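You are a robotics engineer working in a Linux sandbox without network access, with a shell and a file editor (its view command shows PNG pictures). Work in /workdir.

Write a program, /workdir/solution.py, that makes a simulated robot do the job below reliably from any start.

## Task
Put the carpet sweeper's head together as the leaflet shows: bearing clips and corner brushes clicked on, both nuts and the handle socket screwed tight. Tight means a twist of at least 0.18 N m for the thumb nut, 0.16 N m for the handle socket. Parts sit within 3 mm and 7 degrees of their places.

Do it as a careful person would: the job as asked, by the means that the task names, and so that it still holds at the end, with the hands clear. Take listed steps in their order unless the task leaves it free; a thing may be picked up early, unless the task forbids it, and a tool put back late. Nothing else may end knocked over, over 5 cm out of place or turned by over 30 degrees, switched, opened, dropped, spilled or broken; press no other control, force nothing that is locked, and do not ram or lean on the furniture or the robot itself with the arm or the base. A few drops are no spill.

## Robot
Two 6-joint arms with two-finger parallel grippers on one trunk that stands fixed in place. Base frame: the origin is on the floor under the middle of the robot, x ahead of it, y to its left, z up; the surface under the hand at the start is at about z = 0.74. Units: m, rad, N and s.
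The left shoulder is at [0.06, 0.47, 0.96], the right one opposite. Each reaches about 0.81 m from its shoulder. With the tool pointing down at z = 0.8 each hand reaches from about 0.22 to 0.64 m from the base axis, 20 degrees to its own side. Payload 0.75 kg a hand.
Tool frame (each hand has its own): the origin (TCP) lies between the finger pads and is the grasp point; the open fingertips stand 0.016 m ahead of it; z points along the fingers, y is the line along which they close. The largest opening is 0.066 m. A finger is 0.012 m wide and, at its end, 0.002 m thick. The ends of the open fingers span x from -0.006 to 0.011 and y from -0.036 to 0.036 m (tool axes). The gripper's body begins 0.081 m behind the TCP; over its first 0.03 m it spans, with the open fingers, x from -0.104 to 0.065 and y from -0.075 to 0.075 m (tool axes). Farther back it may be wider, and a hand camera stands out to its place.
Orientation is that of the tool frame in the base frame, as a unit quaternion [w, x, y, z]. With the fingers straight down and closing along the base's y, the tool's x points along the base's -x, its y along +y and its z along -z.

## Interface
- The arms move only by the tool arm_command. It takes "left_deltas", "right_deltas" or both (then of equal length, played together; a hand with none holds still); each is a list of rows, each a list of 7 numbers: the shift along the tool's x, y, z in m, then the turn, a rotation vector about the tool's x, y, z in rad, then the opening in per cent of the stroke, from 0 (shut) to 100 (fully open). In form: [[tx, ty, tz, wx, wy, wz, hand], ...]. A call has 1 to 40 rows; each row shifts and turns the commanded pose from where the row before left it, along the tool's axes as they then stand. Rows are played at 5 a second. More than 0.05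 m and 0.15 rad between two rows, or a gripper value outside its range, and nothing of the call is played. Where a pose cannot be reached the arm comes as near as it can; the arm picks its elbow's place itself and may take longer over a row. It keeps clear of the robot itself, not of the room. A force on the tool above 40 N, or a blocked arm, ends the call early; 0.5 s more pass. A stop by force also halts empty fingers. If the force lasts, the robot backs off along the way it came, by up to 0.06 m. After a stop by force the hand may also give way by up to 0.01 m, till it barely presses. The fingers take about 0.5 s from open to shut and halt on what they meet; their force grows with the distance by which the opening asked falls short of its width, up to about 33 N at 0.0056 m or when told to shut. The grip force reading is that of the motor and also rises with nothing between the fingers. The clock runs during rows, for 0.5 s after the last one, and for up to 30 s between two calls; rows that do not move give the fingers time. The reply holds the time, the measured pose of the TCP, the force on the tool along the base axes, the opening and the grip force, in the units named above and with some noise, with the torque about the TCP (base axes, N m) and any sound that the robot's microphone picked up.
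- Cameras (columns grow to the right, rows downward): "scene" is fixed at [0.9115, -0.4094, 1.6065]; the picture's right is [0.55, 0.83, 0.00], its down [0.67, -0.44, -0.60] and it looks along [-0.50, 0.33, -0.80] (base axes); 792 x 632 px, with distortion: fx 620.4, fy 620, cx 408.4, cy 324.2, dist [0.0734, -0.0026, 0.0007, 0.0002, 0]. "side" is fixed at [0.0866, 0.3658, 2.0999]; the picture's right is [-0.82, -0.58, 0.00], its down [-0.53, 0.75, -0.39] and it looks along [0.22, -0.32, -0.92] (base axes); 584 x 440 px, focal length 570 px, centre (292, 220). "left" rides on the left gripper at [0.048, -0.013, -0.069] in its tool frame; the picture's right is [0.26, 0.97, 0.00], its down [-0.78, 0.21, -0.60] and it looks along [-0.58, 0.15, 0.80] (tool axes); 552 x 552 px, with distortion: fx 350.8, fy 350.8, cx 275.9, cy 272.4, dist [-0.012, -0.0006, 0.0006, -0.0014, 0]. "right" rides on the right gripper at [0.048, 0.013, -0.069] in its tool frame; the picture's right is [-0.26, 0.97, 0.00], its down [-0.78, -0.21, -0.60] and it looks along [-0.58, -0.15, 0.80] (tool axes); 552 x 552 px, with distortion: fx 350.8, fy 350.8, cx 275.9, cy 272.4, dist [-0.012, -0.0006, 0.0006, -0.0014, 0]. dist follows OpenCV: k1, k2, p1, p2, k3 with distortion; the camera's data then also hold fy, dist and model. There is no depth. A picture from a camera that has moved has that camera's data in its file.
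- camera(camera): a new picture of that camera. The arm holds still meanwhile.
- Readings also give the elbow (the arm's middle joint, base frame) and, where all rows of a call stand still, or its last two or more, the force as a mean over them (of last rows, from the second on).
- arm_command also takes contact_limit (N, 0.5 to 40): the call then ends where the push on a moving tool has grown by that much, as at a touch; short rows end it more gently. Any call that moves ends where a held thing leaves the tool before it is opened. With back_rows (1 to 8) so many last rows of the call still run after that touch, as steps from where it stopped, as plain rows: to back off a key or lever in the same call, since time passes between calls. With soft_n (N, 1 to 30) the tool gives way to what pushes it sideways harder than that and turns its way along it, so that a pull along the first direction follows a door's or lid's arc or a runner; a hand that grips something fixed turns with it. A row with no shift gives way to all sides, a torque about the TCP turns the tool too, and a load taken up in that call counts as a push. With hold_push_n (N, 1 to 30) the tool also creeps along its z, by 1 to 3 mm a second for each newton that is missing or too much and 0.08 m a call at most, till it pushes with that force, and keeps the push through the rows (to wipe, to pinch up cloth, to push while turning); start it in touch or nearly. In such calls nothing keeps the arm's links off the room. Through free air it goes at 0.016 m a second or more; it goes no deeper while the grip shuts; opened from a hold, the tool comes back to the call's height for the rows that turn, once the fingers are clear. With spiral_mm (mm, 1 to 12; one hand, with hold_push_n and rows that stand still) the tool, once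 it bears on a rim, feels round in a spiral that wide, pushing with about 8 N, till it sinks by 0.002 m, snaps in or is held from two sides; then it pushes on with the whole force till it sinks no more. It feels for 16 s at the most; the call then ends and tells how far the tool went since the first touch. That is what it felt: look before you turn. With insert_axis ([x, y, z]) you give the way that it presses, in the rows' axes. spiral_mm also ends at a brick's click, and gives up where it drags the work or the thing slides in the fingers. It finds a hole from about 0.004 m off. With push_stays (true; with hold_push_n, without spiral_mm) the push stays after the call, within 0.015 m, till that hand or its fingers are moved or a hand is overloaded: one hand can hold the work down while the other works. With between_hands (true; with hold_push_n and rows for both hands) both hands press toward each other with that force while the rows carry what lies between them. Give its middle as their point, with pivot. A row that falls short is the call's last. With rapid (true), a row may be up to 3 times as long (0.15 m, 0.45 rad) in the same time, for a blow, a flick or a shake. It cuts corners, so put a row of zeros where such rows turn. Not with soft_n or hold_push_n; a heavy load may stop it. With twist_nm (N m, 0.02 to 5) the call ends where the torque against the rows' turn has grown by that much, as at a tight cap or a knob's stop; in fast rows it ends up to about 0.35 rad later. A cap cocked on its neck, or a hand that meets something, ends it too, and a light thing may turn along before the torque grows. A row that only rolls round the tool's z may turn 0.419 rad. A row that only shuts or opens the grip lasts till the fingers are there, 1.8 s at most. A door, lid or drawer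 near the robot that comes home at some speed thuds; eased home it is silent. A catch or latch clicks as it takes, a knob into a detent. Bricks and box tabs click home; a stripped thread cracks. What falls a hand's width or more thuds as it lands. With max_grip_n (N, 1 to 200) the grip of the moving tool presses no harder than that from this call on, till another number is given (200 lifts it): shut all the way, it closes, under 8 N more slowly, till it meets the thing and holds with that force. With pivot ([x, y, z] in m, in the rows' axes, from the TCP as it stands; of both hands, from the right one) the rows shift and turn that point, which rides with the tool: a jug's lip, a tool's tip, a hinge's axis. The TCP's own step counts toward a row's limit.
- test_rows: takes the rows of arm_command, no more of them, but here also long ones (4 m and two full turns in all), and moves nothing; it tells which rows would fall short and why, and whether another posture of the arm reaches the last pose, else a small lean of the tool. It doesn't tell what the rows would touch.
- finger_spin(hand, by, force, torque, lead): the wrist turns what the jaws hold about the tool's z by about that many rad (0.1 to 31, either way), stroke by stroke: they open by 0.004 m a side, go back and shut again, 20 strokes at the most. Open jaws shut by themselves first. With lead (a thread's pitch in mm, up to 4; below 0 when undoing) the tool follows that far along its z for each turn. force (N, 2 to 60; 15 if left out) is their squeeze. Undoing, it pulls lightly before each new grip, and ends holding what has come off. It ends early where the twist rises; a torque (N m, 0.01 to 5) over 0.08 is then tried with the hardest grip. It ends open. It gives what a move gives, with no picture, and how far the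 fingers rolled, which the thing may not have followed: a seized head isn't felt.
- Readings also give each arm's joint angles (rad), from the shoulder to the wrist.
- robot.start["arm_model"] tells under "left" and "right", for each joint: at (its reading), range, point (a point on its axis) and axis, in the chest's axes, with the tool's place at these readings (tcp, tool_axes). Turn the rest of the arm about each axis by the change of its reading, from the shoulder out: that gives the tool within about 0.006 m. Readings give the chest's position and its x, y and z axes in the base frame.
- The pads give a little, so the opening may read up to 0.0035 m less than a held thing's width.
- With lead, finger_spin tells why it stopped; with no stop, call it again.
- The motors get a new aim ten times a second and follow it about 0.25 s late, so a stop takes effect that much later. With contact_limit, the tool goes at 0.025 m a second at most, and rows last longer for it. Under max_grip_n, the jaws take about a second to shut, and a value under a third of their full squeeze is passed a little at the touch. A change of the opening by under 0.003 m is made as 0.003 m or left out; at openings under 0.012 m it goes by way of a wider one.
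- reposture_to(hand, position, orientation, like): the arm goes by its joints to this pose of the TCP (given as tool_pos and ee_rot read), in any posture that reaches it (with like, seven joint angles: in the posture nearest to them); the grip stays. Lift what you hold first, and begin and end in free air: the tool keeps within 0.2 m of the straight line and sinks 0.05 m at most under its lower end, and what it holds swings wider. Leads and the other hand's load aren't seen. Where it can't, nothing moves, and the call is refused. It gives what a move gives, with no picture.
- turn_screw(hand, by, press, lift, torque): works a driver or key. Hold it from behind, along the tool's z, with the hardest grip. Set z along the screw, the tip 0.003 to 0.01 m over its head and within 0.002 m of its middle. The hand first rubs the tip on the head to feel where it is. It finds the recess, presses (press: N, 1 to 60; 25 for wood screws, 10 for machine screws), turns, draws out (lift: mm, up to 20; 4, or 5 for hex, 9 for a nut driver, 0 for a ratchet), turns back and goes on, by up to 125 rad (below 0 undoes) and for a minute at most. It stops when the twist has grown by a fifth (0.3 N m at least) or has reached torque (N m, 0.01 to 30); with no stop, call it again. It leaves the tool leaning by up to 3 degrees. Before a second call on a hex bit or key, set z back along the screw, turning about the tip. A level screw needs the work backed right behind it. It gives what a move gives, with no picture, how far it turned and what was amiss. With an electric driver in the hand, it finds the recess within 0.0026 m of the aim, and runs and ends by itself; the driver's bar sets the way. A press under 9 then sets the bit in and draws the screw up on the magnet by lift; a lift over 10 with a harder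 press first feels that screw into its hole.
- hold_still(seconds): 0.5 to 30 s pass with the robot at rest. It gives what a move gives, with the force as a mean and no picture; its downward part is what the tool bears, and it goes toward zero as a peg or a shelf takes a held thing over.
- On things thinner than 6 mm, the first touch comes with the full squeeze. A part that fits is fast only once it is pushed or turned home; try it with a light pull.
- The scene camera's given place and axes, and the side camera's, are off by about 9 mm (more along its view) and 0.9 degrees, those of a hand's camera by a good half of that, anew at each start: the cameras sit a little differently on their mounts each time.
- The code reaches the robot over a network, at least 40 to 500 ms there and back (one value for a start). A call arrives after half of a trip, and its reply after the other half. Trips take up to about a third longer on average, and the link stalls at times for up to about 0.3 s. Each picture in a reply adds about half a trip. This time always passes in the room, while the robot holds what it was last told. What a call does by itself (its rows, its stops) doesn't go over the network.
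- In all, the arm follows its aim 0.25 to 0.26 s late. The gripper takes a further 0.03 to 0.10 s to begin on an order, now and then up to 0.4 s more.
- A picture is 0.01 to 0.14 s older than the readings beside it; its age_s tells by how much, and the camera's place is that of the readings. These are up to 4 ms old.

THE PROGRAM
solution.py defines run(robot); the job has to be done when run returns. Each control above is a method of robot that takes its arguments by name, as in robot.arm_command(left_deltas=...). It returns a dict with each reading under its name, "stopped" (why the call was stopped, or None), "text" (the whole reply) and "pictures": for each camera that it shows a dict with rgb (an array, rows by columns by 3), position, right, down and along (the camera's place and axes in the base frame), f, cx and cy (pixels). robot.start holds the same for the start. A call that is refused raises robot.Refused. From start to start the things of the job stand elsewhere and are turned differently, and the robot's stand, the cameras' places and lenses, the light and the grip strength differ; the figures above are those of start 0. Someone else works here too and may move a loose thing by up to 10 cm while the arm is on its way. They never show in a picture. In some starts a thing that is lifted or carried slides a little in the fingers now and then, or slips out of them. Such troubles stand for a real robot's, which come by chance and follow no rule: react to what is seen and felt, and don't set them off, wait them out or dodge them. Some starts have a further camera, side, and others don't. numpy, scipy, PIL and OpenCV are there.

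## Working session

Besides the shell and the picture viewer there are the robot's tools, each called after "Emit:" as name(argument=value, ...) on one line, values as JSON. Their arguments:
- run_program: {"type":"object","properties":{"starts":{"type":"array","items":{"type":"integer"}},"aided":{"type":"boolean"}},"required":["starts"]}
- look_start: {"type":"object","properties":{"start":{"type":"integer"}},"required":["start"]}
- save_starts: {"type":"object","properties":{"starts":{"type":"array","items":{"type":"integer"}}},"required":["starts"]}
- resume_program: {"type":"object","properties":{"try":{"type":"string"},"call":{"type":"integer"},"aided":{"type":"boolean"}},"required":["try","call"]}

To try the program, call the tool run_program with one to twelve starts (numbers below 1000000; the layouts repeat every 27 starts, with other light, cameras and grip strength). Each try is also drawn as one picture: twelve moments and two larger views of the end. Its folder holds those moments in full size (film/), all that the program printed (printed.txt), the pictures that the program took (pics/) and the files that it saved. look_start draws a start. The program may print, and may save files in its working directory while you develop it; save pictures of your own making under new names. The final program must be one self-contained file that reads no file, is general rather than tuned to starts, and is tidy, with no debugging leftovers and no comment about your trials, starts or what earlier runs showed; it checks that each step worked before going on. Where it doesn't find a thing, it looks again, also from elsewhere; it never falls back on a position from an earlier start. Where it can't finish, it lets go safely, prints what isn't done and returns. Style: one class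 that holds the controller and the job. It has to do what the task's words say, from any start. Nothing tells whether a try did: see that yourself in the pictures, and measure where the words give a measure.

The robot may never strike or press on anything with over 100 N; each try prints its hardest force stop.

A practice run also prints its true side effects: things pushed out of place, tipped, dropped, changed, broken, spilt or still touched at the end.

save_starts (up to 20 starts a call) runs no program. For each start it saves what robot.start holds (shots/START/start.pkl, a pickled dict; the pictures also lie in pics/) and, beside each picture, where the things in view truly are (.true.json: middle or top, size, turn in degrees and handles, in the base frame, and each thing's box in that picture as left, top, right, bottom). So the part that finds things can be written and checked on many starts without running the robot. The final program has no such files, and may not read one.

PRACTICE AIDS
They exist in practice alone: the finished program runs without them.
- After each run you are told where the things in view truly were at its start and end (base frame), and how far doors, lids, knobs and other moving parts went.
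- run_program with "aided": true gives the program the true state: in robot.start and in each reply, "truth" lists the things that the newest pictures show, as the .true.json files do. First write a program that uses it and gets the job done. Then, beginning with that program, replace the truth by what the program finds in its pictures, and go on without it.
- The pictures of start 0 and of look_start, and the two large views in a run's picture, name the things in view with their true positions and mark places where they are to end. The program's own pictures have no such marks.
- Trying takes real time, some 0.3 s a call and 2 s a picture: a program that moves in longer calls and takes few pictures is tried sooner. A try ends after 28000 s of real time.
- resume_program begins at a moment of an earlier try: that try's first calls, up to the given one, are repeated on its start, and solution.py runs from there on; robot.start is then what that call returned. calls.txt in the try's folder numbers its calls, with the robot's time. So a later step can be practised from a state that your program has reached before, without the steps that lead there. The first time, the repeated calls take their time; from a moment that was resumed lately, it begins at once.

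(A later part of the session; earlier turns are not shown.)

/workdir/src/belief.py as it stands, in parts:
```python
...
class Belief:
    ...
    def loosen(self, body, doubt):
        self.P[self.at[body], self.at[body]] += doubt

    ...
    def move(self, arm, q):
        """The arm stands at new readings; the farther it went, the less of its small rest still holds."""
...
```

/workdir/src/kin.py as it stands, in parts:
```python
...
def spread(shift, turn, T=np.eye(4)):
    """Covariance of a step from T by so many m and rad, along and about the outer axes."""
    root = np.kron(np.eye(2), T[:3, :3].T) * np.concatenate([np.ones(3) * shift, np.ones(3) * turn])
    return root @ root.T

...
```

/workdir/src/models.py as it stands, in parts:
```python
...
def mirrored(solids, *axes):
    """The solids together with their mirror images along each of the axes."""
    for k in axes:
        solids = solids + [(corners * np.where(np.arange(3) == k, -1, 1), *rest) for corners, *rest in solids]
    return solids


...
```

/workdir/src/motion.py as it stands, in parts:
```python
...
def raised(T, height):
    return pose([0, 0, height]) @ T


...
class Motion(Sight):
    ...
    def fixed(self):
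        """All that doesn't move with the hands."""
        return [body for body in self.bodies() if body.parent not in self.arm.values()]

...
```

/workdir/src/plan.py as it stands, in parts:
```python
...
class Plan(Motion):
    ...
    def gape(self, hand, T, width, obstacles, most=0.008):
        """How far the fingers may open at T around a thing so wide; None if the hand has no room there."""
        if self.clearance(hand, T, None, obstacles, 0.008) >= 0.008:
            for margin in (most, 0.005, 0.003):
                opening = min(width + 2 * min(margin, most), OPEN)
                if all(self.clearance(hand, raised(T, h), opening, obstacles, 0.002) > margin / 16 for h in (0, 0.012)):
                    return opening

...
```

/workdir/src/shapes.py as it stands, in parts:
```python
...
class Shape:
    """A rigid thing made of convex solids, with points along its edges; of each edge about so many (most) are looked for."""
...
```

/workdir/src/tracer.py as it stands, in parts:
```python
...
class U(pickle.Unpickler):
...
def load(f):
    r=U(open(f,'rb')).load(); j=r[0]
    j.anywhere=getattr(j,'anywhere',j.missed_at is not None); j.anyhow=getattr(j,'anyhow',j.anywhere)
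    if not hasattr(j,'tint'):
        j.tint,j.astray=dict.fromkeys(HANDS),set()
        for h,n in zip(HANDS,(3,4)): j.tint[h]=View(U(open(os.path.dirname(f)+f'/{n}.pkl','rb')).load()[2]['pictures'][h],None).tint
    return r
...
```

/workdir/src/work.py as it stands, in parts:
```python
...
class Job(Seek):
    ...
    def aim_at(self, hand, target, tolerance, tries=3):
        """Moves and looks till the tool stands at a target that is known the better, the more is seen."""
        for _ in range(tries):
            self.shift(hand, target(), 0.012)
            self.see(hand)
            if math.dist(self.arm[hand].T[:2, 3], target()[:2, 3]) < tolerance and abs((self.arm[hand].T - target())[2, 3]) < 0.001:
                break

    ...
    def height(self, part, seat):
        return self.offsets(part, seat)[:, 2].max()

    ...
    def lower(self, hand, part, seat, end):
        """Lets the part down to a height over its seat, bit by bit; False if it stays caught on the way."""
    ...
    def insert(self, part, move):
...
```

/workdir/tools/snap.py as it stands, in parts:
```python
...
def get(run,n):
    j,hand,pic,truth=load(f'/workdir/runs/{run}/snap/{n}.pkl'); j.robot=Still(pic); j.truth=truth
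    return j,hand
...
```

```bash
cd /workdir; cat src/tracer.py tools/go.sh tools/tr.sh tools/build.py; W=170 tools/tr.sh 41_217 195 305
```

```text
"""Development only: traces the job, saves snapshots and checkpoints."""
import pickle, os, time, traceback, io, functools
from work import *
np.set_printoptions(precision=1,suppress=True,linewidth=200)
NAMES={id(s):k for k,s in SHAPES.items()}
class P(pickle.Pickler):
    def persistent_id(s,o):
        if isinstance(o,Shape): return ('s',NAMES[id(o)])
        if isinstance(o,Link): return ('r',0)
class U(pickle.Unpickler):
    def find_class(s,m,n):
        return super().find_class(m,n)
    def persistent_load(s,p): return SHAPES[p[1]] if p[0]=='s' else None
def dump(o,f): P(open(f,'wb')).dump(o)
def load(f):
    r=U(open(f,'rb')).load(); j=r[0]
    j.anywhere=getattr(j,'anywhere',j.missed_at is not None); j.anyhow=getattr(j,'anyhow',j.anywhere)
    if not hasattr(j,'tint'):
        j.tint,j.astray=dict.fromkeys(HANDS),set()
        for h,n in zip(HANDS,(3,4)): j.tint[h]=View(U(open(os.path.dirname(f)+f'/{n}.pkl','rb')).load()[2]['pictures'][h],None).tint
    return r
G=dict(n=0,t=0,depth=0,out=None,snap=True,truth={},job=None)
def say(*a):
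    if G['out']: print(f"{G['n']:4d} {G['t']:5.0f} "+' '*G['depth'],*a,file=G['out'],flush=True)
STD=('stops so far','time','left_','right_','chest','left joints','right joints')
class Link:
    def __init__(s,robot): s.robot=robot; s.start=robot.start; s.Refused=robot.Refused
    def __getattr__(s,name):
        def call(**kw):
            if time.time()>G.get('end',1e99): raise KeyboardInterrupt('real time')
            r=getattr(s.robot,name)(**kw); G['n']+=1; G['t']=r.get('time',G['t'])
            G['truth']=r.pop('truth',None) or G['truth']
            if name=='camera': G['pic']=r
            else:
                r.pop('pictures',None)
                if G['job'] and name=='arm_command' and not r['stopped']: pickle.dump([(h,G['job'].aim[h].copy(),{k[len(h)+1:]:v for k,v in r.items() if k.startswith(h)}) for h in HANDS if h+'_deltas' in kw],open('mech.pkl','ab'))
                ex=[l for l in r['text'].split('\n') if not l.startswith(STD)]
                if ex: say('!!',name,' | '.join(ex)[:420].replace('; the commanded pose is now the measured one',''),*[(r[h+'_moment'],r[h+'_width']) for h in HANDS if h+'_deltas' in kw and 'twist_nm' in kw])
                if name=='finger_spin': say('spin',{k:kw[k] for k in kw if k!='hand'},*[np.array(r[kw['hand']+k]).round(n).tolist() for k,n in (('_tool_pos',4),('_force',0),('_moment',2),('_width',4),('_joint angles',2))],r['stopped'])
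            return r
        return call
def mm(T): return (T[:3,3]*1e3).round(1)
def deg(R): return np.degrees(rotvec(R[:3,:3])).round(1)
def tilt(T): return round(math.degrees(math.acos(min(1,abs(T[2,2])))))
def seat_error(j,p):
    k=KINDS[p.kind]; M=inv(j.frame.T)@p.T
    S=min((S@t for S in k.seats for t in k.turns),key=lambda S:math.dist(S[:3,3],M[:3,3])*50+np.linalg.norm(gap(S,M)[3:]))
    return f'{(M[:3,3]-S[:3,3])*1e3} {deg(M[:3,:3]@S[:3,:3].T)}'
def brief(a):
    if isinstance(a,Part): return a.kind if not a.known else f'{a.kind}@{mm(a.T).round()}t{tilt(a.T)}'
    if isinstance(a,Move): return f'{a.hand[0]}>{mm(a.goal).round()}'+('SEAT' if a.seat is not None else '')
    if isinstance(a,np.ndarray): return str(mm(a).round() if a.shape==(4,4) else (a*1e3).round())
    if isinstance(a,float): return f'{a:.4f}'
    return '' if callable(a) or isinstance(a,(View,Body)) else str(a)
def traced(name,before=True,after=None):
    f=getattr(Job,name)
    def g(s,*a,**k):
        if before: say(name,*map(brief,a))
        G['depth']+=before; t=time.process_time()
        try: r=f(s,*a,**k)
        except Trouble as e:
            if not getattr(e,'told',0):
                say('TROUBLE',e); e.told=1; G['setbacks']=G.get('setbacks',99)-1
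                if G['setbacks']<0: raise KeyboardInterrupt('too many')
            raise
        finally: G['depth']-=before
        if after: after(s,r,time.process_time()-t,*a)
        return r
    setattr(Job,name,g)
def seen(s,v,t,hand):
    p=s.load(hand) or getattr(s,'focus',None); txt=''
    if p is not None and p.known:
        txt=f'{p.kind} s{p.support or 0:.2f} '
        near=min(math.dist(S[:2,3],p.T[:2,3]) for S in KINDS[p.kind].seats)<.012
        txt+='err '+seat_error(s,p) if near else f'{mm(p.T)} t{tilt(p.T)}'
        if p.parent in s.arm.values(): txt+=f' in hand {mm(p.local)}'
    low=[f'{q.kind}:{q.support:.2f}' for q in s.parts if q.known and q.support is not None and q.support<.45 and q is not p]
    say('see',hand[0],'' if v.placed else 'UNPLACED',f"S{G.pop('scene',0) or 0:.2f} b{G.get('board') or 0:.2f} f{G.get('frame') or 0:.2f}",txt,*low)
def aligned(s,r,t,view,body,*a): G[body.kind]=r
def moved(s,r,t,hand,T,*a):
    say('shift',hand[0],'miss',(s.arm[hand].T[:3,3]-T[:3,3])*1e3,'F',np.array(s.reply[hand+'_force']).round(),'w%.1f'%(s.reply[hand+'_width']*1e3),seat_error(s,p) if (p:=s.load(hand)) and min(math.dist(S[:2,3],p.T[:2,3]) for S in KINDS[p.kind].seats)<.012 else '')
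def hook():
    for n in ('pick','put','insert','release','clear_way','tidy','install','seek','examine','adopt','screw','thread','withdraw','put_away','touch','fasten','feel','engage'):
        if hasattr(Job,n): traced(n)
    traced('plan',False,lambda s,m,t,p,*a:(say('plan',brief(p),*([brief(m),'lean',tilt(p.T@m.grip),tilt(m.goal@m.grip),'goal tilt',tilt(m.goal)] if m else ['NONE']),'cpu %.1f'%t)))
    traced('see',False,seen); traced('align',False,aligned); traced('shift',False,moved)
    traced('press',False,lambda s,f,t,h,T,F:say('pressed',h[0],F,'felt %.0f'%f)); traced('stroke',False,lambda s,f,t,p,firm:say('stroke','FIRM'*firm,f,seat_error(s,p),'s%.2f'%(p.support or 0),[(x['centre'],x['yaw']) for x in G['truth'] if 'nut' in x['name']]))
    traced('wrench',False,lambda s,f,t,h,p:say('twist %.2f'%f,s.reply[h+'_width']))
    traced('roll',False,lambda s,f,t,h,a,*r:a>WOUND and say('roll',f,s.reply[h+'_force'],s.reply[h+'_moment'],'q6 %.2f'%s.arm[h].q[5],'w',s.reply[h+'_width'],s.reply[h+'_gripper_force']))
    traced('grip',False,lambda s,w,t,h,o:say('grip',h[0],'%.1f -> %.1f'%(o*1e3,w*1e3)))
    traced('swivel',False,lambda s,r,t,v,p,*a:say('swivel',p.kind,'%.2f'%(p.support or 0),deg(p.local)))
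    traced('find_board',False,lambda s,r,t,v,h,*a:say('find_board',h,r,'cpu %.1f'%t))
    traced('choose',False,lambda s,c,t,*a:G.update(chosen=c))
    traced('stock',False,lambda s,c,t,v,pool,lost,*a:say('stock cpu %.1f'%t,*[f'{p.kind}{mm(b.T).round()}:{g:.2f}' for p,(g,b) in s.choose(pool,lost).items()]))
    pic=Job.picture
    def picture(s,hand):
        v=pic(s,hand)
        if G['snap'] and G['out']: dump((s,hand,G['pic'],G['truth']),f"snap/{G['n']}.pkl")
        return v
    Job.picture=picture
def dropper(job,kinds):
    travel=Job.travel; dropped=set(); rng=np.random.default_rng(int(os.getcwd().split('start')[-1].split('_')[0]))
    def t(s,hand,goal):
        p=s.load(hand)
        if p and id(p) not in dropped and p.kind in kinds and G.get('step',0)>=3:
            dropped.add(id(p)); path=s.route(hand,goal); k=int(rng.integers(3,max(4,int(.7*len(path)))))
            s.drive({hand:path[:k]},learn=0); say('DROP',brief(p),k,len(path))
            s.grip(hand,min(OPEN,s.held+.008)); s.robot.hold_still(seconds=.5); s.grip(hand,0)
            raise Trouble('dropped')
        return travel(s,hand,goal)
    Job.travel=t
GROUPS=[(4,5,6),(7,8,9,10),(11,12,13,14),(15,16,17,5),(18,19,20,22),(6,7,11,15)]
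def session(robot,resume=None,until=99,extra=None,snap=True,skip=(),minutes=45,setbacks=4,drops=False):
    if isinstance(drops,(tuple,list)): drops=int(os.getcwd().split('start')[-1].split('_')[0]) in drops
    if drops:
        g=GROUPS[int(os.getcwd().split('start')[-1].split('_')[0])%6]; skip=[i for i in range(4,23) if i not in g]; until=30
    G['end']=time.time()+60*minutes; G['setbacks']=setbacks
    hook(); G['out']=open('trace.txt','w'); G['snap']=snap; os.makedirs('snap',exist_ok=True); link=Link(robot); first=0
    if resume:
        X=int(os.getcwd().split('start')[-1].split('_')[0]); run,step=resume[X] if isinstance(resume,dict) else resume
        job,first,G['n']=load(f'/workdir/runs/{run:03d}_start{X}/snap/step{step}.pkl'); job.robot=link
    else: job=Job(link)
    G['job']=job
    if drops: dropper(job,list(KINDS))
    for p in job.parts: p.clicks=getattr(p,'clicks',0); p.threaded=getattr(p,'threaded',None)
    try:
        for i,(f,*a) in enumerate(job.steps()):
            if first<=i<until and i+1 not in skip:
                G['step']=i
                if drops:
                    G['setbacks']=setbacks
                    try: ok=job.persist(f,*a)
                    except KeyboardInterrupt as e:
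                        if 'real' in str(e): raise
                        ok=False
                    if not ok:
                        say('== FAILED step',i+1); G['setbacks']=setbacks; job.withdraw()
                        job.parts=[p for p in job.parts if p.known]
                        for p in job.parts:
                            if p.kind==a[0] and not p.done and p is job.focus: p.done=True
                else: assert job.persist(f,*a)
                dump((job,i+1,G['n']),f'snap/step{i+1}.pkl'); say('== step',i+1,'call',G['n'])
        if extra: extra(job)
        if until>50: job.finish(); say('== finished')
    except BaseException:
        say(' | '.join(l.strip()[-70:] for l in traceback.format_exc().split('\n') if 'tracer' not in l and '^' not in l and 'f(s,*a' not in l)[-600:])
#!/bin/bash
# go.sh "args to session"
cat > /workdir/solution.py <<F
import sys; sys.path.insert(0,'/workdir/src')
from tracer import *
def run(robot): session(robot,$1)
F
#!/bin/bash
# tr.sh run_start [from-call] [to-call] : compact trace
r=$(printf "%03d" ${1%_*}); awk -v a=${2:-0} -v b=${3:-99999} '$1>=a && $1<=b' /workdir/runs/${r}_start${1#*_}/trace.txt | grep -v "the hardest at [0-9]* N$" | sed 's/  */ /g; s/\[ /[/g; s/\. / /g; s/\.\]/]/g; s/^ //' | cut -c1-${W:-190}
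"""Joins the modules into one file with one class for controller and job."""
import re,sys
ORDER='kin shapes models vision belief detect sight motion plan seek work'.split()
TITLE=dict(kin='Geometry and the arms',shapes='Shapes',models='The sweeper and its board, in mm',vision='Pictures',belief='What is known of all poses',detect='Finding parts',sight='The robot and its job')
PART=dict(sight='Seeing',motion='Moving',plan='Choosing grips and places',seek='Searching',work='The job')
HEAD=open('/workdir/src/head.txt').read()
top,body,init=[],[],[]
for m in ORDER:
    s=open(f'/workdir/src/{m}.py').read()
    s=re.sub(r'^(import|from) .*\n','',s,flags=re.M)
    s=re.sub(r'^ *self\.told = .*\n','',s,flags=re.M)
    if m in PART:
        s,c=re.split(r'^class (?:Sight|Motion|Plan|Seek|Job)\b.*\n',s,flags=re.M)
        i=re.match(r'    def __init__.*\n((?:        .*\n)+)\n',c)
        if i: init.append(i[1].replace('        super().__init__(robot)\n','')); c=c[i.end():]
        body.append(f'    # {PART[m]}\n\n'+c.strip('\n'))
    if m=='kin': s=re.sub(r'\n\n(?=def |UPPER)','\n\n\n',s)
    if s.strip(): top.append((f'# ---- {TITLE[m]}\n\n' if m in TITLE else '')+s.strip('\n'))
cls='class Job:\n    """The controller of the two arms, and the job."""\n\n    def __init__(self, robot):\n'+''.join(init)+'\n'+'\n\n'.join(body)
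open(sys.argv[1] if len(sys.argv)>1 else '/workdir/solution.py','w').write(HEAD+'\n\n'+'\n\n\n'.join(top+[cls,'def run(robot):\n    Job(robot).run()'])+'\n')
195 414 see r S0.71 b0.62 f0.00 nut s0.00 [-90.4 -188 7.3] t0
196 417 shift l miss [-0.9 0 -0.9] F [-0 1 -5] w33.8 
197 417 see l S0.69 b0.70 f0.00 nut s0.00 [-90.4 -188 7.3] t0
197 417 == step 3 call 197
197 417 install roller [0 0 28]
197 417 plan roller@[60 -310 25]t0 r>[-0 -0 28]SEAT lean 0 0 goal tilt 0 cpu 0.0
197 417 insert roller@[60 -310 25]t0 r>[-0 -0 28]SEAT
197 417 pick roller@[60 -310 25]t0 r>[-0 -0 28]SEAT
200 424 see r S0.70 b0.73 f0.71 roller s0.81 [59.5 -310.2 24.8] t0 wheel:0.43
201 427 shift r miss [0.7 0 -0.1] F [2 0 4] w55.8 
202 427 see r S0.70 b0.73 f0.69 roller s0.86 [59.6 -310.2 24.8] t0
203 429 shift r miss [-0.3 -0.1 -0.1] F [3 0 3] w55.8 
204 429 see r S0.73 b0.74 f0.73 roller s0.87 [59.6 -310.2 24.8] t0
205 432 grip r 0.0 -> 39.2
206 434 shift r miss [-0.2 -0.3 0.1] F [-1 0 -7] w39.2 
210 443 see r S0.72 b0.78 f0.70 roller s0.00 err [0.8 -1 38 ] [-0.3 -0.3 -0.2] in hand [3 -0 10.3]
211 446 shift r miss [0.2 0.2 -1.4] F [3 2 4] w39.2 [0.2 0.2 12.1] [0 -0 0]
212 446 see r S0.73 b0.00 f0.69 roller s0.00 err [0.1 -0.2 11.6] [-0 0.1 0.1] in hand [3 -0 10.3]
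213 448 shift r miss [0.3 -0.9 -2 ] F [8 6 -4] w39.2 [0.3 -0.9 11.5] [-0.2 -0.1 0.2]
214 448 see r S0.63 b0.00 f0.62 roller s0.00 err [0.6 -0.7 12.1] [-0.1 -0.1 0.2] in hand [3 -0 10.3]
215 451 shift r miss [0.1 -0.8 -0.2] F [1 1 4] w39.2 [0.1 -0.8 5.9] [-0.3 0 0.1]
216 453 shift r miss [0.5 -0.1 5.3] F [1 -0 15] w39.2 [0.5 -0.1 5.2] [-0 -0.2 -0 ]
217 453 swivel roller 0.45 [127.3 -126.4 -1 ]
217 453 see r S0.68 b0.00 f0.62 roller s0.45 err [0.6 -0.6 4.9] [-1 -0.2 -0.4] in hand [3.4 -0 10.4]
217 453 feel right roller@[0 -1 32]t1 [0 0 28] 0.0065 0.0020
219 462 shift r miss [-0 0.3 5.7] F [-10 -8 11] w39.2 [0 0.3 4.8] [0.3 -0.2 -0.1]
220 462 swivel roller 0.25 [127.3 -126.4 -1 ]
220 462 see r S0.71 b0.00 f0.62 roller s0.25 err [0.3 0.2 4.8] [0.2 -0.1 -0.2] in hand [3.4 -0 10.4]
220 462 feel right roller@[0 0 32]t0 [0 0 28] 0.0052 0.0030
222 472 shift r miss [0.6 1.1 5.4] F [-5 -4 12] w39.2 [0.6 1.2 4.4] [0.3 -0.1 -0.2]
223 472 swivel roller 0.11 [127.2 -126.4 -1 ]
223 472 see r S0.69 b0.00 f0.64 roller s0.11 err [0.7 1.2 4.6] [0.4 -0.1 -0.3] in hand [3.4 -0 10.4]
224 474 shift r miss [-0.2 0 0.4] F [0 -1 -6] w39.2 [-0.2 0 13.9] [0.2 0.1 -0.4]
225 474 swivel roller 0.07 [127.2 -126.4 -1 ]
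225 474 see r S0.72 b0.00 f0.67 roller s0.07 err [-0.4 0 14 ] [0.1 0.1 -0.4] in hand [3.4 -0 10.4]
226 477 shift r miss [0.1 -0.3 -2.4] F [3 3 3] w39.2 [0.1 -0.4 5.6] [-0.1 0 -0.3]
227 479 shift r miss [0.5 0.1 5.2] F [-1 -2 14] w39.2 [0.5 0.1 4.8] [0 -0.1 -0.4]
228 479 swivel roller 0.27 [127.2 -126.4 -1 ]
228 479 see r S0.68 b0.00 f0.63 roller s0.27 err [0.6 -0 4.7] [0 -0.1 -0.4] in hand [3.4 -0 10.4]
228 479 feel right roller@[0 0 32]t0 [0 0 28] 0.0048 0.0020
230 488 shift r miss [0.2 1.2 5.8] F [-10 -8 12] w39.2 [0.2 1.3 4.8] [0.3 -0.4 -0.3]
231 488 swivel roller 0.21 [127.2 -126.4 -1 ]
231 488 see r S0.69 b0.00 f0.63 roller s0.21 err [0.1 1.2 4.6] [0.3 -0.3 -0.3] in hand [3.4 -0 10.4]
231 488 feel right roller@[-0 1 32]t0 [0 0 28] 0.0051 0.0030
233 498 shift r miss [-0.4 1.5 5.2] F [-5 -4 14] w39.2 [-0.4 1.5 4.2] [0.2 -0.1 -0.2]
234 498 swivel roller 0.28 [127.2 -126.4 -1 ]
234 498 see r S0.72 b0.00 f0.62 roller s0.28 err [-0.2 1.6 4.3] [0.2 -0.1 -0.2] in hand [3.4 -0 10.4]
235 500 shift r miss [-0 0 -1.6] F [-1 -1 -6] w39.2 [-0 -0 11.9] [-0.1 0.1 -0.2]
236 500 swivel roller 0.07 [127.2 -126.4 -1 ]
236 500 see r S0.72 b0.00 f0.68 roller s0.07 err [-0.3 0.1 12.1] [-0.1 0.1 -0.2] in hand [3.4 -0 10.4]
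237 502 shift r miss [0.7 1.1 2.4] F [6 6 -5] w39.2 [0.8 1.1 15.9] [0.3 -0.2 -0.1]
238 502 swivel roller 0.10 [127.2 -126.4 -1 ]
238 502 see r S0.72 b0.00 f0.63 roller s0.10 err [0.8 1.2 15.8] [0.2 -0.2 -0.2] in hand [3.4 -0 10.4]
239 505 shift r miss [-0.2 -1.3 -4.3] F [-0 -0 1] w39.2 [-0.2 -1.3 5.5] [-0.4 0.3 -0.3]
240 507 shift r miss [0.5 -0.4 4.7] F [-3 -3 17] w39.2 [0.5 -0.4 4.2] [-0.1 -0.1 -0.2]
241 507 swivel roller 0.38 [127.2 -126.4 -1 ]
241 507 see r S0.70 b0.00 f0.62 roller s0.38 err [0.5 -0.5 4.2] [-0.1 -0.1 -0.2] in hand [3.4 -0 10.4]
241 507 feel right roller@[0 -0 32]t0 [0 0 28] 0.0044 0.0020
243 517 shift r miss [0.7 1.7 5.3] F [-8 -5 11] w39.2 [0.7 1.7 4.3] [0.3 -0.3 -0.3]
244 517 swivel roller 0.26 [127.2 -126.4 -1 ]
244 517 see r S0.70 b0.00 f0.65 roller s0.26 err [0.8 1.7 4.2] [0.3 -0.3 -0.3] in hand [3.4 -0 10.4]
244 517 feel right roller@[0 2 32]t1 [0 0 28] 0.0047 0.0030
246 526 shift r miss [0.3 1.7 4.9] F [-2 -2 13] w39.2 [0.3 1.8 3.9] [0.1 -0.3 -0.3]
247 526 swivel roller 0.33 [127.2 -126.4 -1 ]
247 526 see r S0.69 b0.00 f0.63 roller s0.33 err [0.4 1.7 3.9] [0.1 -0.3 -0.3] in hand [3.4 -0 10.4]
248 529 shift r miss [-0.2 0.3 0.1] F [1 1 -6] w39.2 [-0.2 0.3 13.6] [-0 -0.1 -0.4]
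249 529 swivel roller 0.07 [127.2 -126.4 -1 ]
249 529 see r S0.73 b0.00 f0.68 roller s0.07 err [-0.2 0.5 13.9] [-0 -0.2 -0.3] in hand [3.4 -0 10.4]
250 531 shift r miss [-0.4 -0.1 -3.2] F [1 1 4] w39.2 [-0.4 -0.2 4.8] [-0.4 0.1 -0.4]
251 533 shift r miss [0.7 0.6 5.2] F [-2 -2 15] w39.2 [0.7 0.6 4.2] [-0.1 -0.1 -0.3]
252 533 swivel roller 0.31 [127.2 -126.4 -1 ]
252 533 see r S0.70 b0.00 f0.62 roller s0.31 err [0.7 0.4 3.9] [-0.1 -0.1 -0.3] in hand [3.4 -0 10.4]
252 533 feel right roller@[0 0 32]t0 [0 0 28] 0.0041 0.0020
254 543 shift r miss [0.3 1.3 5.1] F [-5 -3 12] w39.2 [0.3 1.3 4.1] [0.2 -0.1 -0.2]
255 543 swivel roller 0.38 [127.2 -126.4 -1 ]
255 543 see r S0.68 b0.00 f0.63 roller s0.38 err [0.1 1.1 3.8] [0.2 -0.1 -0.2] in hand [3.4 -0 10.4]
255 543 feel right roller@[-0 1 32]t0 [0 0 28] 0.0041 0.0030
257 552 shift r miss [0.4 2.1 4.4] F [-5 -3 13] w39.2 [0.5 2.1 3.4] [0.2 -0.2 -0.2]
258 552 swivel roller 0.38 [127.2 -126.4 -1 ]
258 552 see r S0.69 b0.00 f0.62 roller s0.38 err [0.5 2.1 3.5] [0.2 -0.2 -0.3] in hand [3.4 -0 10.4]
258 552 TROUBLE the roller does not go in
258 552 withdraw
260 557 shift r miss [0.2 -0.2 -0.4] F [-1 -1 -7] w39.2 [0.8 2 38.1] [0 -0.2 -0.3]
262 559 swivel roller 0.21 [127.2 -126.4 -1 ]
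262 559 see r S0.74 b0.74 f0.70 roller s0.21 err [1.3 2.5 38.9] [0.2 -0.3 -0.2] in hand [3.4 -0 10.4]
262 559 put_away right roller@[1 2 67]t0
262 559 put roller@[1 2 67]t0 r>[60 -310 25]
265 565 swivel roller 0.07 [127.2 -126.4 -1 ]
265 565 see r S0.69 b0.73 f0.73 roller s0.07 [60.7 -309 58.3] t0 in hand [3.4 -0 10.4]
266 568 shift r miss [0.5 -0.6 0.4] F [3 0 2] w39.2 
267 568 see r S0.71 b0.73 f0.72 roller s0.00 [60.3 -310.9 29.8] t0 in hand [3.4 -0 10.4] wheel:0.31
268 570 shift r miss [-0.1 -1.1 3.7] F [-4 -1 11] w39.2 
268 570 release roller@[60 -311 28]t0 r>[60 -310 25]
269 573 grip r 50.0 -> 50.2
270 575 shift r miss [-1.2 0.1 0.6] F [-1 -1 -5] w50.2 
271 575 see r S0.69 b0.73 f0.71 roller s0.85 [59.7 -312.5 28 ] t1
271 575 seek
271 575 install roller [0 0 28]
271 575 plan roller@[60 -312 28]t1 r>[-0 -0 28]SEAT lean 1 0 goal tilt 0 cpu 0.0
271 575 insert roller@[60 -312 28]t1 r>[-0 -0 28]SEAT
271 575 pick roller@[60 -312 28]t1 r>[-0 -0 28]SEAT
274 579 see r S0.72 b0.72 f0.70 roller s0.83 [59.6 -312.3 28.1] t1 wheel:0.41
275 582 shift r miss [-0.9 -0.9 0.1] F [0 -0 3] w56.2 
276 582 see r S0.71 b0.73 f0.71 roller s0.87 [59.6 -312.2 28.2] t1
277 584 shift r miss [-0 -0.5 0.5] F [2 -1 3] w56.2 
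278 584 see r S0.74 b0.73 f0.76 roller s0.87 [59.6 -312.1 28.2] t1
279 587 grip r 0.0 -> 39.2
280 590 shift r miss [0.2 0.3 -1.1] F [-1 -0 -6] w39.2 
283 595 see r S0.73 b0.73 f0.69 roller s0.83 err [-0.2 -1.2 37.6] [-0.2 -0.1 0.1] in hand [3.6 -0 10.7]
284 598 shift r miss [0.1 -0.3 -1.6] F [3 3 3] w39.2 [0.1 -0.3 11.9] [-0.1 -0.1 0 ]
285 598 swivel roller 0.69 [127.3 -127.2 -0 ]
285 598 see r S0.73 b0.00 f0.67 roller s0.69 err [0.3 -0.6 11.6] [-0.2 -0.1 0 ] in hand [3.7 -0 10.7]
286 600 shift r miss [-0.4 0 0.7] F [7 6 -5] w39.2 [-0.4 0 14.2] [0.1 -0 0.1]
287 600 see r S0.68 b0.00 f0.65 roller s0.73 err [-0.5 0.2 14.7] [0.2 -0 0.1] in hand [3.7 -0 10.7]
288 603 shift r miss [-0.6 -1.4 -3.2] F [-5 -4 2] w39.2 [-0.6 -1.5 5.5] [-0.3 0.1 -0 ]
289 604 shift r miss [-0 -0.8 3.8] F [-3 -3 11] w39.2 [-0.1 -0.8 3.3] [-0.2 0 -0 ]
290 604 see r S0.68 b0.00 f0.63 roller s0.87 err [-0.1 -1.5 3.1] [-1.3 0 0 ] in hand [4.2 0 10.8]
290 604 feel right roller@[-0 -2 31]t1 [0 0 28] 0.0052 0.0020
292 614 shift r miss [0 1.3 3.8] F [-3 -3 12] w39.2 [0 1.4 2.8] [0.2 -0.1 -0.3]
293 614 swivel roller 0.45 [126.8 -126.6 -1.3]
293 614 see r S0.71 b0.00 f0.62 roller s0.45 err [0.2 2.1 3 ] [0 -0.1 -0.3] in hand [3.6 -0 10.7]
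294 614 swivel roller 0.43 [126.7 -126.5 -1.4]
294 614 see r S0.69 b0.00 f0.62 roller s0.43 err [0.3 2.5 3 ] [-0.1 -0.1 -0.3] in hand [3.3 -0 10.7]
294 614 release roller@[0 2 31]t0 r>[-0 -0 28]SEAT 
295 619 grip r 50.0 -> 50.2
296 621 shift r miss [0.2 -0.4 1.1] F [-2 -1 -5] w50.2 
297 621 see r S0.71 b0.67 f0.63 roller s0.82 err [-0.5 0.6 3.1] [-0.6 -0.1 -0.6]
300 627 see r S0.67 b0.73 f0.64 roller s0.50 err [0.5 5 -0.2] [0.4 -0.1 -0.2]
300 627 TROUBLE the roller does not sit right
300 627 withdraw
302 630 seek
302 630 install roller [0 0 28]
302 630 plan roller@[0 5 28]t0 r>[-0 -0 28]SEAT lean 0 0 goal tilt 0 cpu 0.0
302 630 insert roller@[0 5 28]t0 r>[-0 -0 28]SEAT
302 630 pick roller@[0 5 28]t0 r>[-0 -0 28]SEAT
305 634 see r S0.69 b0.75 f0.61 roller s0.77 err [0.6 5.2 -0.5] [-0.4 0 -0.1] pan:0.43
```

```bash
cd /workdir; cat tools/snap.py; W=170 tools/tr.sh 41_217 305 345; python - <<'E'
import sys; sys.path.insert(0,'src')
from tracer import *
for n in (204,210,217,258,267,271,278,297,300,305):
    j,h,pic,truth=U(open(f'runs/041_start217/snap/{n}.pkl','rb')).load()
    print(n,h,[(x['name'],x['centre'],x.get('yaw'),x.get('size')) for x in truth if 'roll' in x['name']], (inv(j.base.T)@[p for p in j.parts if p.kind=='roller'][0].T)[:3,3].round(4).tolist())
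E
```

```text
"""snap.py [-c kind] [-n cols] [-s size] run:call ... : replays see() on snapshots and draws the belief."""
import sys; sys.path[:0]=['/workdir/src','/workdir/tools']
from tracer import *
from draw import *
class Still:
    def __init__(s,r): s.r=r
    def camera(s,camera): return s.r
def get(run,n):
    j,hand,pic,truth=load(f'/workdir/runs/{run}/snap/{n}.pkl'); j.robot=Still(pic); j.truth=truth
    return j,hand
def name(a):
    run,n=a.split(':'); r,s=run.split('_'); return f'{int(r):03d}_start{s}',n
def crop(v,bodies,others,P,r,size,gamma=.65):
    u=v.project(P); k=r*v.f[0]/math.dist(P,v.T[:3,3]); u=np.clip(u,k,552-k) if k<276 else np.array([276,276]); k=min(k,276)
    return cv2.resize(overlay(v,bodies,others,s=size/2/k,crop=(u[0]-k,u[1]-k,u[0]+k,u[1]+k),gamma=gamma),(size,size))
if __name__=='__main__':
    import argparse; ap=argparse.ArgumentParser(); ap.add_argument('-c'); ap.add_argument('-n',type=int,default=3); ap.add_argument('-s',type=int,default=440); ap.add_argument('-z',type=float,default=1.5); ap.add_argument('-r',action='store_true'); ap.add_argument('-g',type=float,default=.65); ap.add_argument('a',nargs='+'); A=ap.parse_args()
    ims=[];lab=[]
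    for a in A.a:
        run,ns=name(a)
        for n in ns.split(','):
            j,h=get(run,n); v=j.see(h); B=[b for b in j.bodies() if b.kind not in('room','platform','palm')]; D=[] if A.r else B
            if A.c:
                p=j.load(h) or j.focus if A.c=='focus' else min((p for p in j.parts if p.kind==A.c and p.known),key=lambda p:np.abs(v.project(p.T[:3,3])-276).max())
                ims.append(crop(v,D,j.bodies(),p.T[:3,3],p.shape.radius*A.z,A.s,A.g))
            else: ims.append(overlay(v,D,j.bodies(),s=A.s/552,gamma=A.g))
            lab.append(f'{run[8:]}:{n}')
    mosaic(ims,min(A.n,len(ims)),'/workdir/v/a.png',lab)
305 634 see r S0.69 b0.75 f0.61 roller s0.77 err [0.6 5.2 -0.5] [-0.4 0 -0.1] pan:0.43
306 638 shift r miss [1.4 -0.8 0.7] F [0 0 3] w56.0 
307 638 see r S0.68 b0.75 f0.61 roller s0.84 err [0.6 5.2 -0.6] [-0.3 0.1 -0.1] pan:0.33
308 640 shift r miss [-0.4 0.4 -0.2] F [2 2 2] w56.0 
309 640 see r S0.71 b0.84 f0.64 roller s0.85 err [0.6 5.1 -0.6] [-0.2 0.1 -0.1]
310 643 grip r 0.0 -> 39.2
311 646 shift r miss [-0.5 0.3 -0.2] F [-0 1 -6] w39.2 [-0.4 5.4 39.2] [-0.2 0 0.2]
314 648 see r S0.72 b0.72 f0.64 roller s0.81 err [-0.8 1.3 37.8] [-0.2 0 0.2] in hand [3.9 -0 10.2]
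315 651 shift r miss [-1.6 0.8 -0.5] F [3 2 2] w39.2 [-1.6 0.9 13 ] [0.1 0 0.2]
316 651 swivel roller 0.04 [-127.4 127 -0.1]
316 651 see r S0.72 b0.00 f0.66 roller s0.04 err [-1.5 0.5 12.9] [-0.1 -0 0.2] in hand [3.9 -0 10.2]
317 653 shift r miss [-0.4 -0.7 -1.4] F [4 4 -3] w39.2 [-0.4 -0.7 12.1] [-0.1 -0 -0.1]
318 653 swivel roller 0.07 [-127.4 127 -0.1]
318 653 see r S0.72 b0.00 f0.69 roller s0.07 err [-0.5 -0.6 12.4] [-0 0 -0.1] in hand [3.9 -0 10.2]
319 656 shift r miss [-0.3 -1.8 -2.4] F [-1 -1 2] w39.2 [-0.3 -1.9 4.1] [-0.4 0.2 -0.1]
320 658 shift r miss [0.7 -1.3 3.9] F [-2 -1 14] w39.2 [0.7 -1.3 2.9] [-0.1 -0.1 -0.3]
321 658 swivel roller 0.32 [-127.4 127 -0.1]
321 658 see r S0.70 b0.00 f0.64 roller s0.32 err [0.7 -1.3 2.9] [-0.1 -0.1 -0.2] in hand [3.9 -0 10.2]
322 658 swivel roller 0.36 [-127.4 127 -0.1]
322 658 see r S0.70 b0.00 f0.64 roller s0.36 err [0.7 -1.3 2.9] [-0.1 -0.1 -0.2] in hand [3.9 -0 10.2]
322 658 release roller@[0 -1 31]t0 r>[-0 -0 28]SEAT 
323 662 grip r 50.0 -> 50.2
324 665 shift r miss [1.5 1.3 2.9] F [1 1 -5] w50.2 
325 665 see r S0.69 b0.72 f0.61 roller s0.75 err [0.5 -3.7 2.4] [-1 -0 0.2]
328 669 see r S0.67 b0.73 f0.64 roller s0.56 err [0.3 -1.6 -0.2] [-0.1 -0 -0.1]
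328 669 == step 4 call 328
328 669 install clip [0 72 42]
328 669 plan clip@[-122 -234 4]t90 r>[46 -298 4] lean 0 0 goal tilt 90 cpu 3.8
328 669 pick clip@[-122 -234 4]t90 r>[46 -298 4]
331 679 see r S0.74 b0.71 f0.00 clip s0.82 [-122.2 -233.9 4.4] t90
332 682 shift r miss [0.1 -0.1 0.3] F [2 0 5] w38.0 
333 682 see r S0.69 b0.67 f0.00 clip s0.79 [-122.2 -233.9 4.4] t90
334 685 shift r miss [0.1 -0.2 -0.1] F [2 1 4] w38.0 
335 685 see r S0.70 b0.72 f0.00 clip s0.74 [-122.2 -233.9 4.4] t90
336 687 grip r 0.0 -> 20.8
337 689 shift r miss [0.3 0.1 -0.6] F [-1 -2 -7] w20.8 
337 689 put clip@[-122 -234 29]t90 r>[46 -298 4]
340 698 see r S0.66 b0.73 f0.00 clip s0.75 [47.2 -298.1 28.3] t89 in hand [8.4 -0.1 13.3]
341 701 shift r miss [0.8 -0.4 -0.6] F [3 0 3] w20.8 
342 701 see r S0.68 b0.70 f0.00 clip s0.75 [46.7 -298.5 8.7] t90 in hand [8.4 -0.1 13.4]
343 704 shift r miss [-0.7 -0 0.4] F [1 -1 9] w20.8 
343 704 release clip@[45 -298 4]t90 r>[46 -298 4]
344 706 grip r 32.0 -> 31.8
345 708 shift r miss [-0.8 1.1 1.4] F [-1 1 -6] w31.8 
204 right [('brush roller', [0.46, -0.465, 0.773], -8.0, [0.041, 0.041, 0.184])] [0.4621, -0.4601, 0.7715]
210 right [('brush roller', [0.445, -0.151, 0.808], -11.0, [0.041, 0.041, 0.184])] [0.444, -0.1458, 0.8124]
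217 right [('brush roller', [0.445, -0.15, 0.775], -8.0, [0.041, 0.041, 0.184])] [0.4439, -0.145, 0.7794]
258 right [('brush roller', [0.445, -0.148, 0.775], -8.0, [0.041, 0.041, 0.184])] [0.4438, -0.1427, 0.7779]
267 right [('brush roller', [0.461, -0.466, 0.774], -10.0, [0.041, 0.041, 0.184])] [0.4626, -0.4607, 0.7772]
271 right [('brush roller', [0.461, -0.466, 0.773], -8.0, [0.041, 0.041, 0.184])] [0.4621, -0.461, 0.7752]
278 right [('brush roller', [0.461, -0.466, 0.773], -8.0, [0.041, 0.041, 0.184])] [0.4616, -0.4622, 0.7751]
297 right [('brush roller', [0.446, -0.145, 0.775], -8.0, [0.041, 0.041, 0.184])] [0.4437, -0.1424, 0.7775]
300 right [('brush roller', [0.446, -0.145, 0.775], -8.0, [0.041, 0.041, 0.184])] [0.4426, -0.1443, 0.7776]
305 right [('brush roller', [0.446, -0.145, 0.775], -8.0, [0.041, 0.041, 0.184])] [0.4441, -0.1398, 0.7743]
```

```bash
cd /workdir; cp -r src old/src_041; python - <<'E'
import sys; sys.path.insert(0,'/workdir/tools'); from sub import sub
sub('sight',"""                            pool.append((grade + 0.3, kind, cradle))""",
"""                            pool.append((grade, kind, T) if KINDS[kind].stands else (grade + 0.3, kind, cradle))""")
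sub('work',"""        if (part.support or 0) > 0.55 and any(math.dist(T[:3, 3], part.T[:3, 3]) < 0.005 for T in KINDS[part.kind].cradles):
            return
""","""        kind = KINDS[part.kind]
        if (part.support or 0) > 0.55 and not kind.stands and any(math.dist(T[:3, 3], part.T[:3, 3]) < 0.005 for T in kind.cradles):
            return
""")
sub('work',"""        for i in np.argsort(costs)[:200]:
            if costs[i] < np.inf and self.gape(hand, tools[i], self.held, self.fixed()):
                return self.put(part, Move(hand, inv(part.local), self.held, places[i], None))
""","""        for lift, i in itertools.product((0, 0.003, 0.008, 0.02), np.argsort(costs)[:100]):
            if costs[i] < np.inf and self.gape(hand, raised(tools[i], lift), self.held, self.fixed()):
                return self.put(part, Move(hand, inv(part.local), self.held, raised(places[i], lift), None))
""")
sub('work',"(0.0006, 0.008) if part.kind == 'comb'","(0.001, 0.04) if part.kind == 'comb'")
sub('work',"self.aim_at(hand, lambda: part.T @ move.grip, 0.001, 2)","self.aim_at(hand, lambda: part.T @ move.grip, 0.001, 4)")
sub('work',"""                if self.height(part, seat) < max(end + 0.002, 0.0035):
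""","""                if self.height(part, seat) < (0.007 if part.kind == 'roller' else max(end + 0.002, 0.0035)):
""")
sub('work',"""            if self.lower(hand, part, seat, 0.002 if part.kind in ('clip', 'brush') else 0):
""","""            if self.lower(hand, part, seat, 0.002 if part.kind in ('clip', 'brush') else 0) or part.kind == 'comb':
""")
sub('work',"self.belief.loosen(part, spread([0, 0.002, 0], 0))","self.belief.loosen(part, spread([0, 0.003, 0.003], 0))")
sub('models',"""    'comb': [box((-3.5, 3.5), (-69, 69), (5, 20), GREY), box((-1.5, 1.5), (-57, 57), (-14, 5), ANY, False)]
            + mirrored([box((-1.5, 1.5), (57, 69), (-20, 5), GREY)], 1),
""","")
sub('models',"""SHAPES['room'] =""","""SHAPES['comb'] = Shape([box((-3.5, 3.5), (-69, 69), (5, 20), GREY), box((-1.5, 1.5), (-57, 57), (-14, 5), ANY, False),
                        *mirrored([box((-1.5, 1.5), (57, 69), (-20, 5), GREY)], 1)], most=18)
SHAPES['room'] =""")
E
W=150 tools/tr.sh 41_213 0 60 | grep -i -E "yoke|stock|step" | cut -c1-400 | head -20; cat tools/dry.py | head -40
```

```text
8 13 stock cpu 3.2 clip[-99 -193 4]:1.73 clip[-157 -250 4]:1.72 roller[60 -310 25]:1.61 brush[-205 -197 11]:1.55 socket[-133 -315 12]:1.52 wheel[-30 -
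26 40 stock cpu 2.1
29 47 stock cpu 0.8 yoke[-145 -60 27]:1.28
29 47 adopt yoke [-145 -60 27] 0.0007
32 52 see r S0.67 b0.73 f0.74 yoke:0.42
32 52 stock cpu 0.6 nut[-207 54 7]:1.57
35 57 see r S0.63 b0.72 f0.70 wheel:0.43 yoke:0.43
38 62 stock cpu 0.4
41 67 stock cpu 0.4
44 73 see r S0.70 b0.78 f0.70 yoke:0.16
44 73 stock cpu 0.5 hood[-15 301 24]:0.91
51 85 stock cpu 1.4 comb[-145 160 23]:1.73 nut[-247 198 3]:1.53 comb[-205 160 23]:1.44 pan[-209 340 23]:0.88
"""dry.py shard moves run_start...: plays the job on the belief alone (no physics), with random moves by someone."""
import sys,glob; sys.path[:0]=['/workdir/src','/workdir/tools']
import tracer
from tracer import *
def setq(s,hand,q):
    T=fk(hand,q); s.reply=dict(s.reply,text='',stopped=None); s.reply[hand+'_tool_pos']=T[:3,3]; s.reply[hand+'_ee_rot']=np.roll(Rotation.from_matrix(T[:3,:3]).as_quat(),1)
    s.reply[hand+'_width']=s.held if s.opening[hand]==0 and s.load(hand) else s.opening[hand]
    s.goal[hand]=s.aim[hand]=q; s.take(s.reply)
def drive(s,paths,**k):
    for h,p in paths.items():
        assert not np.isnan(p).any(),'nan path'
        setq(s,h,p[-1])
    return True
Job.drive=drive; Job.anchor=lambda s,h:None; Job.see=lambda s,h:type("V",(),dict(placed=True)); Job.recognise=lambda *a:None; Job.look_at=lambda *a:None; Job.click=lambda s,*a:True; Job.seek=lambda s,n=None:None
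def grip(s,h,o,**k):
    s.opening[h]=o; s.reply[h+'_width']=o or s.want; return s.reply[h+'_width']
Job.grip=grip
def stroke(s,p,firm):
    h,g,w=p.threaded[:3]; s.grip(h,w+.014); p.local=p.threaded.seat; s.shift(h,raised(p.T@g,.012)); return False
Job.stroke=stroke
def confirm(s,p,seat,t=0): p.done=True; p.local=seat
Job.confirm=confirm
pick=Job.pick; LOG=[]
def pk(s,p,m):
    s.want=m.width; p.support=None; s.n+=1
    if s.n in s.events and KINDS[p.kind].stands:
        for _ in range(300):
            d=s.dice.uniform(.04,.1); a=s.dice.uniform(0,7); T=pose(p.T[:3,3]+[d*math.cos(a),d*math.sin(a),0],rz(s.dice.uniform(-.5,.5))@p.T[:3,:3])
            T=p.shape.resting(T[:3,:3],[*T[:2,3],0]); b=Body('',raised(T,.012),shape=p.shape)
            if on_mat(T[:3,3])>.003 and all(Body('',T,shape=p.shape).apart(o,.004)>=.004 for o in s.fixed() if o not in (p,s.board,s.room)) and b.apart(s.board,.011)>.0105:
                p.local=T; LOG.append(f'MOVED {p.kind}{mm(T)[:2].round()}'); raise Trouble('moved')
    LOG.append(p.kind[0]+p.kind[-1]); pick(s,p,m)
Job.pick=pk
drag=Job.drag
def dg(s,goal):
    if math.dist(inv(s.base.T)[:2,3],inv(goal)[:2,3])>=.02: LOG.append('DRAG')
    drag(s,goal)
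Job.drag=dg
cw=Job.clear_way
def c(s,p,seat): LOG.append(f'CLEAR({p.kind})'); cw(s,p,seat)
```

```bash
cd /workdir; tools/go.sh "minutes=100,setbacks=9"; cat solution.py; python -c "
import sys; sys.path.insert(0,'src'); import tracer; from tracer import *; print(len(SHAPES['comb'].point))"; df -h /workdir | tail -1; du -sh runs
```

```text
import sys; sys.path.insert(0,'/workdir/src')
from tracer import *
def run(robot): session(robot,minutes=100,setbacks=9)
264
/dev/vda        252G   16G   66G  19% /
14G	runs
```

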